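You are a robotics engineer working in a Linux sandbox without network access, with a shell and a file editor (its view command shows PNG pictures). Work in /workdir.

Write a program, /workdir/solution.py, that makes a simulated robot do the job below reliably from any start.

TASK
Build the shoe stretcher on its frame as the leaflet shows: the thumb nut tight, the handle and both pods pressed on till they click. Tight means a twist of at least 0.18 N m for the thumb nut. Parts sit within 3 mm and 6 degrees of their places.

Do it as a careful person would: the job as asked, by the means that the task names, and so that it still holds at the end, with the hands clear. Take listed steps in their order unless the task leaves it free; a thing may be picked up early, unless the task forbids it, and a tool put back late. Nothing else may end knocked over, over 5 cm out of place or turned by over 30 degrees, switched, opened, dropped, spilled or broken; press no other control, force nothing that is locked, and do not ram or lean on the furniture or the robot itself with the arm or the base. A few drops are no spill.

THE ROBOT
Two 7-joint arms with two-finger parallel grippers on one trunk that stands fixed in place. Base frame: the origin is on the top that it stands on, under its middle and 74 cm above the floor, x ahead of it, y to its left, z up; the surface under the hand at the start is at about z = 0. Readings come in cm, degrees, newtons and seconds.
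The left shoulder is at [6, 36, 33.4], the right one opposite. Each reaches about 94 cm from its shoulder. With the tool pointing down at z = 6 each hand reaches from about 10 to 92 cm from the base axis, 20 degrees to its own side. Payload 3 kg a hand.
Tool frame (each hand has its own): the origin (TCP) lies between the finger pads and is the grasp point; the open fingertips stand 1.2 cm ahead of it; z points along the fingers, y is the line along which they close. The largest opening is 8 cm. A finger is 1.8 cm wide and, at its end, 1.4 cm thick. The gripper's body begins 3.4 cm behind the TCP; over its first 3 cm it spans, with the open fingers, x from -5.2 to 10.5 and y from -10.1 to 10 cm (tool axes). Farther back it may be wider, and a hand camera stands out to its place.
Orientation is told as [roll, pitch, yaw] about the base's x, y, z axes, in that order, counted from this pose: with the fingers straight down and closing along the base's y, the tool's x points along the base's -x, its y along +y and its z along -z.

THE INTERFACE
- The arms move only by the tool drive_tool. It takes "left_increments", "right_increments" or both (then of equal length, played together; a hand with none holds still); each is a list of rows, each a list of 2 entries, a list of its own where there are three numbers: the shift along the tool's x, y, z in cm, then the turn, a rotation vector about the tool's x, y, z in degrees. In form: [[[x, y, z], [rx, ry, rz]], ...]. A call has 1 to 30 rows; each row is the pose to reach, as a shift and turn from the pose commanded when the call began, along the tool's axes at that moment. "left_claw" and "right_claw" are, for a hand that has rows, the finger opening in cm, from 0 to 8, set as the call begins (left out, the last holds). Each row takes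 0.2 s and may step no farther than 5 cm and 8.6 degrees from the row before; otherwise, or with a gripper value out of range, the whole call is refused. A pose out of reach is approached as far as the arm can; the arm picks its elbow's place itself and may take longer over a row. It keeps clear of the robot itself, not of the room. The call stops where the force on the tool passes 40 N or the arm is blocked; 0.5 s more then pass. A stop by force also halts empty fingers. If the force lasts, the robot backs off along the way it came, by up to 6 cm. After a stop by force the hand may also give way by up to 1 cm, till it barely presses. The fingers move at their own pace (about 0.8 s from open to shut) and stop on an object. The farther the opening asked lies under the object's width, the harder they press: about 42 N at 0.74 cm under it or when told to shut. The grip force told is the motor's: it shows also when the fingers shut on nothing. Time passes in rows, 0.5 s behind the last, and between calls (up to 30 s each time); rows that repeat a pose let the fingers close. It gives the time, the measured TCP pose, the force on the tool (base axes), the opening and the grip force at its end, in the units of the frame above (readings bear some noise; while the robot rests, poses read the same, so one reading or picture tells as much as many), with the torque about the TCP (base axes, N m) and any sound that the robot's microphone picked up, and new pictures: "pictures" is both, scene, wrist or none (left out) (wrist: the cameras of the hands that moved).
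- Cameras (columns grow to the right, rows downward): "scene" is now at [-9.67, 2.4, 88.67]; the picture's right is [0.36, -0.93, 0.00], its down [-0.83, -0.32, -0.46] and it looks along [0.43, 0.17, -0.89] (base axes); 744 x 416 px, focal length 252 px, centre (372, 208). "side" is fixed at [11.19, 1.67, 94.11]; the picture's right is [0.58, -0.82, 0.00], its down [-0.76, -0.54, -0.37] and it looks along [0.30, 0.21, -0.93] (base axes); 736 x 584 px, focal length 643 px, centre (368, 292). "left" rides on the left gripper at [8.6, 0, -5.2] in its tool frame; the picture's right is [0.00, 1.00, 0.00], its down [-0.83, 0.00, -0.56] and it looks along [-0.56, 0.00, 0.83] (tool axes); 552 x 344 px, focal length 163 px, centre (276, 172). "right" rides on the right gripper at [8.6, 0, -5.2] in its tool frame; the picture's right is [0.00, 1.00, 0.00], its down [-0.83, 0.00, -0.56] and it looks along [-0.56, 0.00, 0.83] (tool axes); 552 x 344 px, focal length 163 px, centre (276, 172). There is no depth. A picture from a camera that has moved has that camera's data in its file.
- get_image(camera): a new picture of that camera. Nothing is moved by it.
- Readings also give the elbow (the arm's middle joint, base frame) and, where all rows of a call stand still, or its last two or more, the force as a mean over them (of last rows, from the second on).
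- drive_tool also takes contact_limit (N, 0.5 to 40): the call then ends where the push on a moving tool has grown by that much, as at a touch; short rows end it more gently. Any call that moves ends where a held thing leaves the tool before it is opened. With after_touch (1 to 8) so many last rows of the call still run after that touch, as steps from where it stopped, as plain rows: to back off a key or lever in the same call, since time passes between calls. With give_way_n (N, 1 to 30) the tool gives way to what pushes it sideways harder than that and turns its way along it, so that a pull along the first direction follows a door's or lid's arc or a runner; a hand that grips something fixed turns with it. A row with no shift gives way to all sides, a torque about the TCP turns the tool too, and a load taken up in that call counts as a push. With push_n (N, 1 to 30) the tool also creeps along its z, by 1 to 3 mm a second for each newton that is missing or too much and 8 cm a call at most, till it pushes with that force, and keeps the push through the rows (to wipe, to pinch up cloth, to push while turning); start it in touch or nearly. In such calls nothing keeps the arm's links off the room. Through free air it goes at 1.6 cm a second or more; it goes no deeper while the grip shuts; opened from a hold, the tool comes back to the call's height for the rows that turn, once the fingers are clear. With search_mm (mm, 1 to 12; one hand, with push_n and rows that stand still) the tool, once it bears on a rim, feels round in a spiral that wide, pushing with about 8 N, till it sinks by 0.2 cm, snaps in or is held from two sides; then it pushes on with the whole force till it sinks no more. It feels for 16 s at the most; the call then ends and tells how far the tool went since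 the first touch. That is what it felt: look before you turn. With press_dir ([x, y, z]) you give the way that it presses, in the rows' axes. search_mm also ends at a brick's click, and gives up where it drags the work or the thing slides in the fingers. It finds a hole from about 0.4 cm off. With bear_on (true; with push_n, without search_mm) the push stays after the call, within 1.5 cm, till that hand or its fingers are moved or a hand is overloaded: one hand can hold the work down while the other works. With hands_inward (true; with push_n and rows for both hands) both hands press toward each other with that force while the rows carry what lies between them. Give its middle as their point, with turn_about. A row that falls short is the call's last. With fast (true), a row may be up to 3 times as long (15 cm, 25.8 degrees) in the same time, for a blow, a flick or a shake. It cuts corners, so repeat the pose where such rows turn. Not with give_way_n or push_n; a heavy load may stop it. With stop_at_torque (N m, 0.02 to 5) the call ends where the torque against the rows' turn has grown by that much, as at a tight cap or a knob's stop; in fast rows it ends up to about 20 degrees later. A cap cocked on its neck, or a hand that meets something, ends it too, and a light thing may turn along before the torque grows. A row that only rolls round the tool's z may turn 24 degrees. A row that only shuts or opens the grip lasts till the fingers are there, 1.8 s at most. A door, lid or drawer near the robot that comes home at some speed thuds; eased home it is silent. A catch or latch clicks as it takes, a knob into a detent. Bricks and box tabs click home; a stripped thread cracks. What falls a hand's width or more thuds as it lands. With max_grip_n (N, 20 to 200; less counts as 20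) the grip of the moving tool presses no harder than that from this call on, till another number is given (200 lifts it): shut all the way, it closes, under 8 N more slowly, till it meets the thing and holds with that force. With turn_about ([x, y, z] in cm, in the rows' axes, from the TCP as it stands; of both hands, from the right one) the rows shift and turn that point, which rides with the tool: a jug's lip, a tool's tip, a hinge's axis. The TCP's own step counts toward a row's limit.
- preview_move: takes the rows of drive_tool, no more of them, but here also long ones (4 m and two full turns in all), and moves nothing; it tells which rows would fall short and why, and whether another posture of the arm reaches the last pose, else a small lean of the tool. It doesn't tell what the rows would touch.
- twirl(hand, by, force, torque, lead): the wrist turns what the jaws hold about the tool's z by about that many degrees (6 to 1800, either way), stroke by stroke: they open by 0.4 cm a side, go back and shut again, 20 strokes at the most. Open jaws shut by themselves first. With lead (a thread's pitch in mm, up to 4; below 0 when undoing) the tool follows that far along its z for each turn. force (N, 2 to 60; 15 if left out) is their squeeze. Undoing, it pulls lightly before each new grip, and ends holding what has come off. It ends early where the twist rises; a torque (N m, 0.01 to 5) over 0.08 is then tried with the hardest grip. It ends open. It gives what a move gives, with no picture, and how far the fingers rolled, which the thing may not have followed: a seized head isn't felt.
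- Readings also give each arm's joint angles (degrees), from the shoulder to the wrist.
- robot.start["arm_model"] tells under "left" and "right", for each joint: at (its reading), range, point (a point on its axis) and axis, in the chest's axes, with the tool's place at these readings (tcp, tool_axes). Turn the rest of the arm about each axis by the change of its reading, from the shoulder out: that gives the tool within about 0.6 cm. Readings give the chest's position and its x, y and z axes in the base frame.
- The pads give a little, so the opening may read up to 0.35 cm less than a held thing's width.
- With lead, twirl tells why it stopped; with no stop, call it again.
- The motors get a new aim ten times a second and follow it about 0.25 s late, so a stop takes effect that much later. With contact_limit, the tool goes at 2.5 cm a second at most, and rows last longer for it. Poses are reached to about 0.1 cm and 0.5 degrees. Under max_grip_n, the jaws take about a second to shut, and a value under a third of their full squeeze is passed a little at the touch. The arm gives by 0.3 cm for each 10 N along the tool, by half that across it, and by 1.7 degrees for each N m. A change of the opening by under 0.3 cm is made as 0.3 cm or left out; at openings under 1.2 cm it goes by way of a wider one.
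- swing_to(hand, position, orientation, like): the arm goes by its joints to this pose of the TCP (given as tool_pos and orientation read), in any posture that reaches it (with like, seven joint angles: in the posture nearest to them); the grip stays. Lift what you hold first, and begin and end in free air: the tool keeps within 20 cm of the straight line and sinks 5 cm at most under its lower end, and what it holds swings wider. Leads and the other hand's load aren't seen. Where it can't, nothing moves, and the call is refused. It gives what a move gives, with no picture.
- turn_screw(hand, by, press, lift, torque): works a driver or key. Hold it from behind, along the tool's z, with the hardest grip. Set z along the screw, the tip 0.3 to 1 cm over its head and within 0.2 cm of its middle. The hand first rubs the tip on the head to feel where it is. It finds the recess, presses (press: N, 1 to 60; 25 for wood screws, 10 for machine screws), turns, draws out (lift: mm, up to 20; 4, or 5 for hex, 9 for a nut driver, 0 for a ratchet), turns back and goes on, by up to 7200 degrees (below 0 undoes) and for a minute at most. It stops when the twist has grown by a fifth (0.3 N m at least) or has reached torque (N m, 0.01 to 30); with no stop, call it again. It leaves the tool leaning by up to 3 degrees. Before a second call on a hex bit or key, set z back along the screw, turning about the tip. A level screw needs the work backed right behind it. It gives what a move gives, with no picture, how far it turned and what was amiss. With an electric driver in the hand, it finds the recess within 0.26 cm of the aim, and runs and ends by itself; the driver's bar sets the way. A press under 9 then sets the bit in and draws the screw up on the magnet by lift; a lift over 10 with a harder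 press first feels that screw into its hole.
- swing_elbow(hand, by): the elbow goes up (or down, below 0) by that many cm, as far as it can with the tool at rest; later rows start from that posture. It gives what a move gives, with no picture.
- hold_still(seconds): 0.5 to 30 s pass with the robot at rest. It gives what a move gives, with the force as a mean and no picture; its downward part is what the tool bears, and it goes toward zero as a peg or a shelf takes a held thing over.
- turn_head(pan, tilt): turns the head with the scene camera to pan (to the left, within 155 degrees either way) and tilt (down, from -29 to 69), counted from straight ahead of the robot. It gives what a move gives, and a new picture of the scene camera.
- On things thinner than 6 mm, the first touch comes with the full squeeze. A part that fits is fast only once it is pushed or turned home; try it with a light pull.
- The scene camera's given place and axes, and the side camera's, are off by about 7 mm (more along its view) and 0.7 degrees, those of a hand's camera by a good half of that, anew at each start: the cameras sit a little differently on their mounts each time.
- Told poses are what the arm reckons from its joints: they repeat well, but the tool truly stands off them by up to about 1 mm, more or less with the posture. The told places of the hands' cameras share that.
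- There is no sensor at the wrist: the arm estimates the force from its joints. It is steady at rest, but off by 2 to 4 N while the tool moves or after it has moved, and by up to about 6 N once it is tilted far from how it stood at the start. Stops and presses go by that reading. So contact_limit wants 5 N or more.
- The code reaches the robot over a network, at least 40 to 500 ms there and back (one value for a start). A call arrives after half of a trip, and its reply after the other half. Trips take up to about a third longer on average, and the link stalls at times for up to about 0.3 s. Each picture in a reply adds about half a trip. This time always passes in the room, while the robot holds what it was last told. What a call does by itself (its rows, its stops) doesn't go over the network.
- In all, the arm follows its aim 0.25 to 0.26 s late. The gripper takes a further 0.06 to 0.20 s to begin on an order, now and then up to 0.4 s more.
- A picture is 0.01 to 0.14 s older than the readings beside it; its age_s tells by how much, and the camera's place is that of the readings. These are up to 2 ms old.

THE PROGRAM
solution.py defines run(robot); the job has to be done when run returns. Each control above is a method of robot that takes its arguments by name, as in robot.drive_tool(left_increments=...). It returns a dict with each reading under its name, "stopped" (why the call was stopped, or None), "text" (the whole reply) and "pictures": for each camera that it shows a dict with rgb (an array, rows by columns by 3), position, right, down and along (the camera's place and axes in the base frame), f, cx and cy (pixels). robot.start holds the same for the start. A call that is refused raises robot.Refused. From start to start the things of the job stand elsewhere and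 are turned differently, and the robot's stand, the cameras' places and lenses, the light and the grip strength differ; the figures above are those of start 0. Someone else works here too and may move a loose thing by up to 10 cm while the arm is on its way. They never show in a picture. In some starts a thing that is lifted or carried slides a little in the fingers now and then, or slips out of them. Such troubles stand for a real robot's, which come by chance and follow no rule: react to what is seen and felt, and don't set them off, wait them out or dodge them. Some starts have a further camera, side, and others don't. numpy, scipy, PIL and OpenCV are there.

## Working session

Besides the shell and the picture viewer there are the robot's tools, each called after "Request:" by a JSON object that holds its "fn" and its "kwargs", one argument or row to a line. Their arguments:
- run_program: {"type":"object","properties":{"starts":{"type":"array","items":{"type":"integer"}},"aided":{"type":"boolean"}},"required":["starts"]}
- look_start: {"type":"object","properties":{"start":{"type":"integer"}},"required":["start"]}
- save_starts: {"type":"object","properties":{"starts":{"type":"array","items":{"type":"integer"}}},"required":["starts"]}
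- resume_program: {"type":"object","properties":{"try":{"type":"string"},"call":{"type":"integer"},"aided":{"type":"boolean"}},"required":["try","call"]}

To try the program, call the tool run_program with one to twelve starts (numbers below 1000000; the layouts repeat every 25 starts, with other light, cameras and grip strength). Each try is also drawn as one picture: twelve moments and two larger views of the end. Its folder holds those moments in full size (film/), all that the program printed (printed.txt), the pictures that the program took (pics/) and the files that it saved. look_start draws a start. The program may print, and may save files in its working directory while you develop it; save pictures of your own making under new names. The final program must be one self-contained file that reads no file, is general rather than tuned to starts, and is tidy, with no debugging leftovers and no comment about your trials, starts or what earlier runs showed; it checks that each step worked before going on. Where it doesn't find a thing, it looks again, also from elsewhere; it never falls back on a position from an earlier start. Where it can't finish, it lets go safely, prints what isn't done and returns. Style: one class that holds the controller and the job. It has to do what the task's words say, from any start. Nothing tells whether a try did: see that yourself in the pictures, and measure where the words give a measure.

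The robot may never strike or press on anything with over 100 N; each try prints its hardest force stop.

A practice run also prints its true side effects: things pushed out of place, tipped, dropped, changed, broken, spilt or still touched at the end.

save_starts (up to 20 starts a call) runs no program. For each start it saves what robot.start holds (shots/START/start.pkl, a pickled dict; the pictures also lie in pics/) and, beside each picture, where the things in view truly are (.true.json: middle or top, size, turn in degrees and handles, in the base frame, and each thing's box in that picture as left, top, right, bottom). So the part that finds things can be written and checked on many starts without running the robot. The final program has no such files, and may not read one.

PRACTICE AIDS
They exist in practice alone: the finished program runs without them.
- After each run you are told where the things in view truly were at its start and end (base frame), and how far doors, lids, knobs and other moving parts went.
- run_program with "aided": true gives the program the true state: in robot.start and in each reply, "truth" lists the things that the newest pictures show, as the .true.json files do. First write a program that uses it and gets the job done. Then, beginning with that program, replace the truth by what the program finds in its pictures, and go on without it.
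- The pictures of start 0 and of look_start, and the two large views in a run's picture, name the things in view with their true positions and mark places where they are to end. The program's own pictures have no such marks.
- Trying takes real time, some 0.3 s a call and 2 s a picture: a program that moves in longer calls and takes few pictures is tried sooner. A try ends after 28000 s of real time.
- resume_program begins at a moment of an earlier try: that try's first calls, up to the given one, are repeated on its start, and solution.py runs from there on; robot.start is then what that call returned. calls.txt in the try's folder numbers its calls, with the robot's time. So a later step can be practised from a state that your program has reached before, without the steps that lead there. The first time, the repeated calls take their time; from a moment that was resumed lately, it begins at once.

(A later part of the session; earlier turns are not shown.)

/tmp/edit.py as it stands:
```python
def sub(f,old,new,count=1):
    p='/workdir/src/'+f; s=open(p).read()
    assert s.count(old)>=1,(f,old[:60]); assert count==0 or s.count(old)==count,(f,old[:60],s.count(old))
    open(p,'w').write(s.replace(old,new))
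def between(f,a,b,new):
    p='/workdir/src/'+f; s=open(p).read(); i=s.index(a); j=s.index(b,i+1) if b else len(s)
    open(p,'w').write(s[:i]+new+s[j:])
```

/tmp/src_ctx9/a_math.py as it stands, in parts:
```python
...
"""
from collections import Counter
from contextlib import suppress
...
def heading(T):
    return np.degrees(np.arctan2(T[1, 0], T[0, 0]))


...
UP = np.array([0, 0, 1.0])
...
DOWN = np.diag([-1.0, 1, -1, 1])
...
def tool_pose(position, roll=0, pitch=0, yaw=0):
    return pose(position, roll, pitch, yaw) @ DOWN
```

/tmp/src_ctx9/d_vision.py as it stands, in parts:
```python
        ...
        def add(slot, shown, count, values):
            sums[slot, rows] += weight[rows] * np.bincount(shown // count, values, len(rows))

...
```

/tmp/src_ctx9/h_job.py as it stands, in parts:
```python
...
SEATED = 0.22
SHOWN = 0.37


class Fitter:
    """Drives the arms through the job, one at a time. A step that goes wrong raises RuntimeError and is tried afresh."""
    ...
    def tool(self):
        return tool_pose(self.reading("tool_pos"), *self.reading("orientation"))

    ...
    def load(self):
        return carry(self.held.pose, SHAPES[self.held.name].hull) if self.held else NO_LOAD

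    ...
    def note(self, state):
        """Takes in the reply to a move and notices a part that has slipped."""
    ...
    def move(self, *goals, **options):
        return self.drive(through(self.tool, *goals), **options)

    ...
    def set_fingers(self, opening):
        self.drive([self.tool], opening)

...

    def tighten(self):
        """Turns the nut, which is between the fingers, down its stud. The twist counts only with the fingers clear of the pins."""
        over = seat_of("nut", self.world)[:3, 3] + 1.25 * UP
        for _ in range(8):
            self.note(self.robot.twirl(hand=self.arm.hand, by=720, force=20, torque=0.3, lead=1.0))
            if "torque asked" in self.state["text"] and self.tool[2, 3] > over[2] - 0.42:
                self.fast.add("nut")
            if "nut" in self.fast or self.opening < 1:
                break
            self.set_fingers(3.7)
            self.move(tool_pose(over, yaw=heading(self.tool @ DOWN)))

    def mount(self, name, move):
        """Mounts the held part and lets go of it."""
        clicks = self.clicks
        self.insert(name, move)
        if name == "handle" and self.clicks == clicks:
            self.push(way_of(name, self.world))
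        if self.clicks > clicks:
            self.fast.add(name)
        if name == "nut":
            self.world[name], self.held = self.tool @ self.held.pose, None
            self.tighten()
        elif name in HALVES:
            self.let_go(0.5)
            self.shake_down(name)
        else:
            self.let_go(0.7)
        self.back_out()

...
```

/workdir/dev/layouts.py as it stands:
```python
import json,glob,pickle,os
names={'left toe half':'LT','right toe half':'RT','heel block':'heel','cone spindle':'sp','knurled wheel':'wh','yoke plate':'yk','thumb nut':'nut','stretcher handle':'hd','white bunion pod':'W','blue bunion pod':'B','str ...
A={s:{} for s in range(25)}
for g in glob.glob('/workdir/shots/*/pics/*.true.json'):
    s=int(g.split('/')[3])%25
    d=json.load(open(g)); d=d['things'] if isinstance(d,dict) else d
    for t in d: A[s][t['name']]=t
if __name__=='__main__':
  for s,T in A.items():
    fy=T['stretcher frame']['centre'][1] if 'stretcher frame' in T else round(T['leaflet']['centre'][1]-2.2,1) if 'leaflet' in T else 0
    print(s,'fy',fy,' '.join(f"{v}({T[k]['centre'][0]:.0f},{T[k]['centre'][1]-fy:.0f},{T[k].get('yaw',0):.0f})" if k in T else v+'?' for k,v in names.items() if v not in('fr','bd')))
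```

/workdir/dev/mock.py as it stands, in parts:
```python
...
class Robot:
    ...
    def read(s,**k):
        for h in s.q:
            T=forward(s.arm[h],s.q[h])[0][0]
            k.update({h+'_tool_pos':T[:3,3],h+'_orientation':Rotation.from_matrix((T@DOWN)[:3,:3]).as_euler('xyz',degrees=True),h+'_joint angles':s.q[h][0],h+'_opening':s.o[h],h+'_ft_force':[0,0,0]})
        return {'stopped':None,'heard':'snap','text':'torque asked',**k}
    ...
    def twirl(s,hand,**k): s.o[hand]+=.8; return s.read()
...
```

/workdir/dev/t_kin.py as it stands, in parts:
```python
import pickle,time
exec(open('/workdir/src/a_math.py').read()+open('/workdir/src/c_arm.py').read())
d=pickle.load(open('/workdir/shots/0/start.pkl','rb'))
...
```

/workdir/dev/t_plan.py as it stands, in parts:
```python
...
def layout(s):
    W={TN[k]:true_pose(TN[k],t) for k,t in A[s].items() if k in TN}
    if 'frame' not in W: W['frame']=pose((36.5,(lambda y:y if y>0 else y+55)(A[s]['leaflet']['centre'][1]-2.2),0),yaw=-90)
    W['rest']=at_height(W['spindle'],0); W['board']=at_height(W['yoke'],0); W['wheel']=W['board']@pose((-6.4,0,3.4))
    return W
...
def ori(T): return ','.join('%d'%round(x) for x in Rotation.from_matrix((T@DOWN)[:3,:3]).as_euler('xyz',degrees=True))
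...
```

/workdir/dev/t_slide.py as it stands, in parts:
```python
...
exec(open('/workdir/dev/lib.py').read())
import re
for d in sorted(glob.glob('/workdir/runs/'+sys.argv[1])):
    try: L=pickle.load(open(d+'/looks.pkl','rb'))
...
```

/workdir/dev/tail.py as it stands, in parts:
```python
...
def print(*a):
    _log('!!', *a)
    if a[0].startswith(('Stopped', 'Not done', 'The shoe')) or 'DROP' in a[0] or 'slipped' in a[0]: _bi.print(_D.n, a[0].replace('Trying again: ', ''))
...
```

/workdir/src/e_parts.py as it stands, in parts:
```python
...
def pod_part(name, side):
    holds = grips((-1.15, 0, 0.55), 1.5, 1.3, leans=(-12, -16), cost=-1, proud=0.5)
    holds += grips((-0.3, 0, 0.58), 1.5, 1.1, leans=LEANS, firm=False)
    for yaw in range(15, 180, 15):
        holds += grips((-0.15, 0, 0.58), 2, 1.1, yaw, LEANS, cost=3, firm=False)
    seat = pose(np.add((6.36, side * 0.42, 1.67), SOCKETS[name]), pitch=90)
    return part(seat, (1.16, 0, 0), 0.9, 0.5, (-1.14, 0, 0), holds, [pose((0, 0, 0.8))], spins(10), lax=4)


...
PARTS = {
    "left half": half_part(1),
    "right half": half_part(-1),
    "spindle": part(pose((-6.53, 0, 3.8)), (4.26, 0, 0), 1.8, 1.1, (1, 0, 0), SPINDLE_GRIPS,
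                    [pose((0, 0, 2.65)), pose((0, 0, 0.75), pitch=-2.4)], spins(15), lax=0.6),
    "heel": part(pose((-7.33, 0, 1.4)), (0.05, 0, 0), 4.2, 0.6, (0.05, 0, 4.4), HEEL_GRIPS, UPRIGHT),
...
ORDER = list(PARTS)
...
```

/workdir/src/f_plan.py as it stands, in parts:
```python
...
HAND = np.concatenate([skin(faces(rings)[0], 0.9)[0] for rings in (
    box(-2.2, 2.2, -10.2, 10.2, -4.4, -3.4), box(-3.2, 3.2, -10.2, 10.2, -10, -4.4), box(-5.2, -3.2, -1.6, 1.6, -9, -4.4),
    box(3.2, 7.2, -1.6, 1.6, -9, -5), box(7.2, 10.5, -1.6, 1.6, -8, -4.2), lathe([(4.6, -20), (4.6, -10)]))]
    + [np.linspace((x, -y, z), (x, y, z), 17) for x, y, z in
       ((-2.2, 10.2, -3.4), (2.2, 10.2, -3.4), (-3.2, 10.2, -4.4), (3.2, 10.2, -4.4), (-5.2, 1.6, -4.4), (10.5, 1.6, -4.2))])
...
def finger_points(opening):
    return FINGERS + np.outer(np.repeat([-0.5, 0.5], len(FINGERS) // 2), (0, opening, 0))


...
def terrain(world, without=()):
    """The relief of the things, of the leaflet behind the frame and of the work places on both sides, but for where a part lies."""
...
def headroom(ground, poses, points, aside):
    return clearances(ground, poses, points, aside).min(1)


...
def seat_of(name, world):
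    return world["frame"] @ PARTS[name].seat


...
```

```bash
cd /workdir; export OMP_NUM_THREADS=1; python - <<'E'
exec(open('/workdir/dev/t_plan.py').read().split("if __name__")[0])
W=layout(2)
for n in ORDER[:8]: W[n]=seat_of(n,W)
for n in ('white pod','blue pod'):
    g=terrain(W,[n]); it=PARTS[n]
    for grip in [x for x in it.grips if x.firm]:
        puts=seat_of(n,W)@it.alike@grip.tool
        tips=np.r_[finger_points(grip.width),finger_points(grip.width+.8)]
        h=headroom(g,puts,tips,0); h0=headroom(g,puts,finger_points(1.5),0); hh=headroom(g,puts,HAND,.25)
        if puts[0,2,2]<-.15 and puts[0,2,0]>0: print(n,' '.join('%s:%.2f/%.2f'%(ori(p).split(',')[2],-a,-c) for p,a,b,c in list(zip(puts,h,hh,h0)) if b>.3 and a>-.7))
    W[n]=seat_of(n,W)
E
grep -h "pod" runs/03[2-4]*/log.txt | grep -c "PLAN.*mount"; for f in runs/03[2-4]*/log.txt; do awk '/PLAN (white|blue) pod .* mount/{p=$4; a=$(NF-3)} /cont=7 /{c=1; s=($0~/STOP/)?"S":""} /MEAS (white|blue) pod/{ if(c){ split($0,x,"miss \\["); split(x[2],y,"\\]"); n=split(y[1],z," "); printf "%s:%s:%s%s ", substr(p,1,1),a,z[n],s}; c=0} /MEAS [^wb]/{c=0} /MEAS wheel/{c=0}' $f; done | tr ' ' '\n' | sort -t: -k1,1 -k2,2 | sed -e 's/:0,/:/; s/-0\././' | tr '\n' ' '
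```

```text
white pod -40:0.19/0.19 -50:0.15/0.05 -60:0.15/0.09 -70:0.25/0.25
white pod -30:0.26/0.26 -40:0.13/0.13 -50:0.20/0.20 -60:0.21/0.10 -70:0.28/0.23 -80:0.36/0.32
blue pod -90:0.38/0.38 -100:0.32/0.29 -110:0.29/0.29 -120:0.23/0.23 -130:0.23/0.23 -140:0.16/0.16 -150:0.16/0.16 -160:0.44/0.44
blue pod -90:0.38/0.37 -100:0.38/0.35 -110:0.31/0.30 -120:0.30/0.30 -130:0.20/0.14 -140:0.18/0.18 -150:0.23/0.23 -160:0.40/0.39 -80:0.46/0.44
92
b:74,-130:.38 b:74,-130:.43 b:74,-140:.39 b:74,-150:.39 b:74,-150:.41 b:74,-150:-1.11S b:74,-160:.48 b:74,-90:.67S b:74,-90:.67S b:74,-90:.69S b:74,-90:.91S b:78,-110:.39 b:78,-130:.36 b:78,-130:.37 b:78,-130:.43 b:78,-130:.56S b:78,-140:.39 b:78,-140:.43 b:78,-140:.43 b:78,-140:.44 b:78,-140:.44 b:78,-140:.44 b:78,-140:.45 b:78,-140:.48 b:78,-140:.53 b:78,-150:.36 b:78,-150:.4 b:78,-150:.4 b:78,-150:.43 b:78,-150:.43 b:78,-150:.48 b:78,-150:.51 w:74,-60:.41 w:74,-60:.42 w:74,-60:.43 w:74,-60:.43 w:74,-60:.43 w:74,-60:.44 w:74,-60:.45 w:74,-60:.45 w:74,-60:.47 w:74,-60:.47 w:74,-60:.49 w:74,-60:.53 w:74,-60:.78S w:74,-60:.97S w:74,-70:.4 w:74,-70:.41 w:74,-70:.42 w:74,-70:.42 w:74,-70:.46 w:74,-70:.46 w:74,-70:.47 w:74,-70:.49 w:74,-70:.51 w:74,-70:.53 w:74,-70:.54S w:74,-70:.56 w:74,-70:.65S w:78,-70:.45 w:78,-70:.47 
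```

```bash
cd /workdir; for s in 166 167; do grep " twirl" runs/032_start$s/log.txt | sed -e 's/ q [-0-9 ]*//; s/by=720.*lead=1.0//' | cut -c1-330 | tail -5; done; python - <<'E'
import pickle,re
t=pickle.load(open('/workdir/runs/032_start166/texts.pkl','rb'))
for n,x in t:
    if 'fingers rolled: 342' in x: print(x[-600:])
t=pickle.load(open('/workdir/runs/034_start308/texts.pkl','rb'))
for n,x in t:
    if n in(243,246,249): print([l for l in x.split('\n') if 'left_moment' in l or 'grip_force' in l and 'left' in l], x[-200:])
E
grep -n "def nut" -A8 src/b_shapes.py; grep -n '"nut"' src/b_shapes.py
```

```text
168   552   . L twirl  > [36.24, 15.55, 7.97] [-0.2, -0.2, -137.3] F [0.9, -1.2, 0.4] o 3.71{'fingers rolled': '342.0', 'strokes': '7'}
171   613   . L twirl  > [36.39, 15.63, 8.11] [-0.1, 0.4, -136.7] F [1.1, -2.3, 1.1] o 3.86{'fingers rolled': '720.0', 'strokes': '6'}
174   674   . L twirl  > [36.4, 15.68, 8.12] [-0.3, 0.5, -135.0] F [0.7, -1.5, 0.4] o 3.92{'fingers rolled': '720.0', 'strokes': '6'}
177   740   . L twirl  > [36.36, 15.71, 8.09] [-0.3, -0.1, -80.6] F [-0.1, -0.5, 2.4] o 3.86{'fingers rolled': '489.0', 'strokes': '8'}
180   781   . L twirl  > [36.36, 15.69, 8.17] [-0.3, -0.3, 138.7] F [1.4, 0.8, 2.6] o 3.72STOP the twist at the wrist rose to the torque asked for {'fingers rolled': '319.0', 'strokes': '5'}
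200   534   . L twirl  > [36.56, 5.55, 7.95] [-0.4, 0.8, 148.7] F [-0.4, 0.9, -0.9] o 3.78{'fingers rolled': '720.0', 'strokes': '5'}
203   608   . L twirl  > [36.6, 5.52, 7.64] [0.1, 0.3, -61.5] F [-0.3, 0.9, -1.1] o 3.76{'fingers rolled': '381.0', 'strokes': '7'}
206   669   . L twirl  > [36.44, 5.63, 8.02] [0.1, 0.1, -61.0] F [-0.6, 0.3, -1.1] o 3.87{'fingers rolled': '720.0', 'strokes': '6'}
209   730   . L twirl  > [36.51, 5.54, 8.08] [-0.7, -0.6, -60.7] F [-0.6, 0.6, -1.1] o 3.76{'fingers rolled': '720.0', 'strokes': '6'}
212   745   . L twirl  > [36.49, 5.55, 8.09] [0.1, 0.1, -65.7] F [-0.6, 0.4, -2.2] o 3.74STOP the twist at the wrist rose to the torque asked for {'fingers rolled': '2.0', 'strokes': '2'}
left_grip_force: 0.1
left_joint angles: [-7.9, 6.6, 37.8, 161.4, -16.1, 14.2, -91.8]
left_elbow: [16.7, 32.38, 64.09]
right_tool_pos: [40.4, -53.68, 36.25]
right_orientation: [0.2, -0.9, -1.2]
right_ft_force: [0.5, -3.2, 1.3]
right_mean force: [0.49, -3.0, 1.23]
right_moment: [0.38, 0.12, -0.16]
right_opening: 1.4
right_grip_force: 0.1
right_joint angles: [-41.8, -31.1, 12.8, 144.0, 7.9, 65.9, -32.8]
right_elbow: [0.2, -28.42, 64.61]
chest position: [-0.02, -0.01, 33.42]
chest axes: [[1.0, 0.0, 0.0], [0.0, 1.0, 0.0], [0.0, 0.0, 1.0]]
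head pan, tilt: [9.3, 63.3]
fingers rolled: 342.0
strokes: 7
['left_moment: [0.1, 0.15, 0.06]', 'left_grip_force: 0.0'] , 33.4]
chest axes: [[1.0, 0.0, 0.0], [0.0, 1.0, 0.0], [0.0, 0.0, 1.0]]
head pan, tilt: [15.0, 62.5]
fingers rolled: 680.0
strokes: 6
stopped: it turns too hard, or the strokes slip, at about 0.29 N m
['left_moment: [0.0, 0.05, -0.19]', 'left_grip_force: 0.0'] 2.7]
right_elbow: [0.21, -28.5, 64.62]
chest position: [-0.02, 0.01, 33.4]
chest axes: [[1.0, 0.0, 0.0], [0.0, 1.0, 0.0], [0.0, 0.0, 1.0]]
head pan, tilt: [15.0, 62.5]
fingers rolled: 720.0
strokes: 5
['left_moment: [0.11, 0.18, -0.04]', 'left_grip_force: 0.2'] 32.6]
right_elbow: [0.2, -28.49, 64.7]
chest position: [-0.02, 0.01, 33.4]
chest axes: [[1.0, 0.0, 0.0], [0.0, 1.0, 0.0], [0.0, 0.0, 1.0]]
head pan, tilt: [15.0, 62.5]
fingers rolled: 720.0
strokes: 5
162:    "nut": round_part("brass", [(1.27, -0.7), (1.27, 0.26), (0.66, 0.26), (0.66, 0.7)], [(0.3, -0.7), (0.3, 0.7)]),
```

```bash
cd /workdir; cat > /tmp/e3.py <<'E'
exec(open('/tmp/edit.py').read())
between('h_job.py', '    def tighten(self):', '    def mount(', '''    def tighten(self):
        """Turns the nut, which is between the fingers, down its stud. The twist counts only with the fingers clear of the pins."""
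        seat = seat_of("nut", self.world)[:3, 3]
        for height in (1.4, 1.2, *[1.05] * 6):
            self.note(self.robot.twirl(hand=self.arm.hand, by=720, force=20, torque=TWIST, lead=1.0))
            why = self.state["stopped"] or ""
            twist = TWIST if "torque asked" in why else max(map(float, re.findall(r"([\\d.]+) N m", why)), default=0)
            if twist > 1.2 * TIGHT and self.tool[2, 3] > seat[2] + 0.75:
                self.fast.add("nut")
            if "nut" in self.fast or self.opening < 1:
                break
            self.set_fingers(3.7)
            self.move(tool_pose(seat + height * UP, yaw=heading(self.tool @ DOWN)))

''')
sub('h_job.py', "SHOWN = 0.37\n", "SHOWN = 0.37\nTIGHT = 0.18\nTWIST = 0.3\n")
sub('a_math.py', "from collections import Counter", "import re\nfrom collections import Counter")
sub('e_parts.py', "cost=-1, proud=0.5)", "cost=-1, proud=0.34)")
E
python /tmp/e3.py; ./mk.sh dev; cat dev/mockall.sh; sed -n 1,200p dev/mock.py | head -70 | cut -c1-200
```

```text
2033 solution.py
cd /workdir; export OMP_NUM_THREADS=1
timeout 570 python dev/mock.py "${1:-range(0,25)}[0::2]" > /tmp/m1.txt 2>&1 &
timeout 570 python dev/mock.py "${1:-range(0,25)}[1::2]" > /tmp/m2.txt 2>&1; wait; cat /tmp/m1.txt /tmp/m2.txt | sort -n | cut -c1-260
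"""Kinematic dry run of the job on true layouts, without vision."""
exec(open('/workdir/dev/t_plan.py').read().split("if __name__")[0])
class Robot:
    class Refused(Exception): pass
    def __init__(s): s.q={h:np.array([S[h+'_joint angles']]) for h in ('left','right')}; s.arm=dict(zip(s.q,arms)); s.o={h:8 for h in s.q}; s.w=0; s.n=0; s.swings=0; s.start=S; s.short=0
    def read(s,**k):
        for h in s.q:
            T=forward(s.arm[h],s.q[h])[0][0]
            k.update({h+'_tool_pos':T[:3,3],h+'_orientation':Rotation.from_matrix((T@DOWN)[:3,:3]).as_euler('xyz',degrees=True),h+'_joint angles':s.q[h][0],h+'_opening':s.o[h],h+'_ft_force':[0,0,0]})
        return {'stopped':None,'heard':'snap','text':'torque asked',**k}
    def drive_tool(s,**k):
        h='left' if 'left_increments' in k else 'right'
        s.n+=1; T=forward(s.arm[h],s.q[h])[0][0]; last=np.zeros(6)
        if h+'_claw' in k: s.o[h]=max(k[h+'_claw'],s.w); s.w=0
        for r in k[h+'_increments']:
            d,a=apart(nudge(last),nudge(np.ravel(r))); last=np.ravel(r); assert d<=5 and a<=8.6,(d,a)
            q,ok=inverse(s.arm[h],T@nudge(last),s.q[h],12)
            if not ok[0]: s.short+=1; return s.read(**{'out of reach':1})
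            s.q[h]=q
        if 'search_mm' in k: s.q[h]=inverse(s.arm[h],T@pose(1.7*np.array(k['press_dir'])),s.q[h],12)[0]
        return s.read()
    def swing_to(s,hand,like,**k): s.q[hand]=np.array([like]); s.swings+=1; return s.read()
    def twirl(s,hand,**k): s.o[hand]+=.8; return s.read()
class Dry(Fitter):
    def look(s): return None
    def survey(s):
        s.world=dict(s.true); s.lost=set(); s.arm=s.arms[1]; s.move(forward(s.arm,np.array([PARKED['right']]))[0][0]); s.arm=s.arms[0]; s.move(tool_pose((36,22,30)))
        if norm(s.world['frame'][:2,3]-s.arms[1].base)>75: s.arms.pop()
    def travel(s,goal,ahead=(),*a,**k):
        try: Fitter.travel(s,goal,ahead,*a,**k)
        except RuntimeError:
            if len(sys.argv)>2:
                g=s.ground(); tops,least=arrivals(s.arm,g,goal,ahead,a[1] if len(a)>1 else s.joints)
                builtins.print('FAIL',sys._getframe(1).f_code.co_name,s.arm.hand,'held',bool(s.held),s.joints.round(),s.tool[:3,3],'->',goal[:3,3],ori(goal),'tops',tops[:2].round().tolist(),least[:2],
            raise
    def find(s,name): s.lost.discard(name)
    def carry_out(s,name,move): s.robot.width=getattr(move.grip,'width',0); s.notes.append((name[:2] if move.arm.hand=='left' else name[:2].upper())+{'mount':'','stage':'*','right':'^','shove':'>'}[mo
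    def set_fingers(s,o):
        if o==0 and getattr(s,'hovering',0): s.robot.w=s.robot.width; s.hovering=False
        Fitter.set_fingers(s,o)
    def measure(s):
        n=s.held.name; T=s.world[n]=s.tool@s.held.pose; s.held.support=1
        return T,nearest_seat(n,T,s.world['frame'])
    def check(s,n): s.world[n]=nearest_seat(n,s.world[n],s.world['frame']); return 0
def still_there(name,w,*a): return w[name]
def best_fit(name,c,*a): return 1,c[0]
import builtins
for k in eval(sys.argv[1]):
    r=Robot(); me=Dry(r); me.true=layout(k); me.notes=[]; t=time.time()
    def print(*a):
        m=' '.join(map(str,a)).replace('Trying again: ',''); me.notes.append('!'+m[:26]+'!')
        if 'no way to take' in m or me.notes.count(me.notes[-1])>2: raise KeyError
    try: me.work()
    except (KeyError,RuntimeError): pass
    builtins.print(k,' '.join(me.notes)[:400],'| calls',r.n,'swings',r.swings,'short',r.short,'%.0fs'%(time.time()-t),flush=True)
```

```bash
cd /workdir; sed -i "s/def twirl(s,hand,\*\*k): s.o\[hand\]+=.8; return s.read()/def twirl(s,hand,**k): s.o[hand]+=.8; return s.read(stopped='torque asked')/" dev/mock.py; sed -i 's/timeout 570/timeout 1500/' dev/mockall.sh; bash dev/mockall.sh > /tmp/mock.txt 2>&1; cat /tmp/mock.txt
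```

```text
Still running in the background as job /tmp/bash_jobs.1000/9860061975c6 (pid 11127).
```

```bash
cat /tmp/mock.txt
```

```text
0 nu*10 BL*11 le*7 le3 ri0 SP*8 sp0 he0 yo7 nu0 wh3 ha3 wh*13 wh5 BL3 | calls 172 swings 15 short 0 120s
1 wh*12 le1 ri0 SP6 he1 yo2 nu3 wh3 ha4 wh5 bl1 | calls 129 swings 11 short 0 44s
2 WH*14 le0 ri0 SP6 he1 yo0 nu3 wh0 ha*5 ha0 WH7 bl*8 BL3 | calls 153 swings 22 short 0 52s
3 le>14 le1 ri0 SP1 he1 yo2 nu*8 nu0 wh1 ha4 wh5 BL4 | calls 138 swings 10 short 0 49s
4 le1 ri0 SP3 he0 yo2 NU0 wh0 ha*6 ha0 wh6 BL*14 bl4 | calls 140 swings 25 short 0 80s
5 le>9 le0 ri*4 ri0 SP5 he1 yo1 nu1 wh0 HA5 wh*14 wh6 bl*9 bl1 | calls 156 swings 14 short 0 121s
6 le0 ri1 sp*16 SP3 he2 yo1 nu0 wh0 ha4 wh8 bl2 | calls 128 swings 14 short 0 22s
7 le1 ri0 SP*7 sp2 he3 yo2 nu0 wh1 ha*6 ha2 wh*14 wh6 BL*8 BL1 | calls 159 swings 11 short 0 90s
8 le>12 le2 ri0 SP1 he2 yo2 nu1 wh3 HA*6 ha2 wh4 bl2 | calls 132 swings 14 short 0 46s
9 le0 ri0 SP5 HE*6 he1 yo2 nu1 wh1 ha4 WH*13 wh6 bl4 | calls 141 swings 14 short 0 90s
10 wh*15 le8 ri0 SP*5 sp0 he1 yo2 nu0 wh2 ha6 wh6 bl*10 bl1 | calls 146 swings 9 short 0 57s
11 le2 ri0 SP5 he2 yo7 nu0 wh2 ha7 wh5 bl*14 BL4 | calls 129 swings 9 short 0 88s
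12 le0 ri0 SP6 he2 yo2 NU0 wh1 ha*4 ha0 wh10 bl4 | calls 129 swings 25 short 0 34s
13 bl*13 le0 ri0 sp5 HE*6 he1 yo0 nu0 wh0 HA*7 ha2 wh*13 wh5 bl1 | calls 162 swings 21 short 0 136s
14 WH*19 le*6 le0 ri0 SP5 he1 yo7 nu1 wh3 ha*5 ha1 WH5 BL2 | calls 153 swings 14 short 0 39s
15 bl*14 le3 ri0 SP5 he2 yo2 nu*6 nu0 wh2 ha*6 ha0 wh*16 wh5 BL5 | calls 160 swings 13 short 0 58s
16 le0 ri0 SP*7 sp2 he1 yo2 nu0 wh3 ha*7 ha2 wh*14 WH5 bl*10 bl3 | calls 164 swings 25 short 0 80s
17 le>10 le0 ri1 SP5 he2 yo7 nu0 wh3 ha*5 ha0 wh*13 wh4 BL*18 BL3 | calls 157 swings 17 short 0 180s
18 le>14 le1 ri1 SP5 he1 yo2 nu0 wh2 ha*5 ha0 wh5 bl6 | calls 136 swings 7 short 0 39s
19 le0 ri0 SP6 HE1 yo7 nu0 wh3 ha*6 ha0 wh*13 wh5 bl*8 bl1 | calls 148 swings 15 short 0 94s
20 le>10 le0 RI1 sp20 he2 yo2 nu0 wh4 ha3 wh8 bl*7 bl2 | calls 138 swings 15 short 0 64s
21 le8 ri0 SP5 HE3 yo0 nu1 wh0 ha*5 ha0 wh*10 wh6 bl*9 bl1 | calls 147 swings 11 short 0 38s
22 le1 ri0 SP5 he1 yo6 nu0 wh1 ha*4 ha0 wh10 bl>15 bl1 | calls 133 swings 7 short 0 75s
23 WH*10 le>10 le0 ri0 SP6 he3 yo0 nu1 wh0 ha*6 ha1 wh5 bl*9 bl4 | calls 161 swings 24 short 0 94s
24 wh*10 le>12 le0 ri4 sp15 he6 yo7 nu0 wh1 ha1 wh6 bl5 | calls 133 swings 13 short 0 61s
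```

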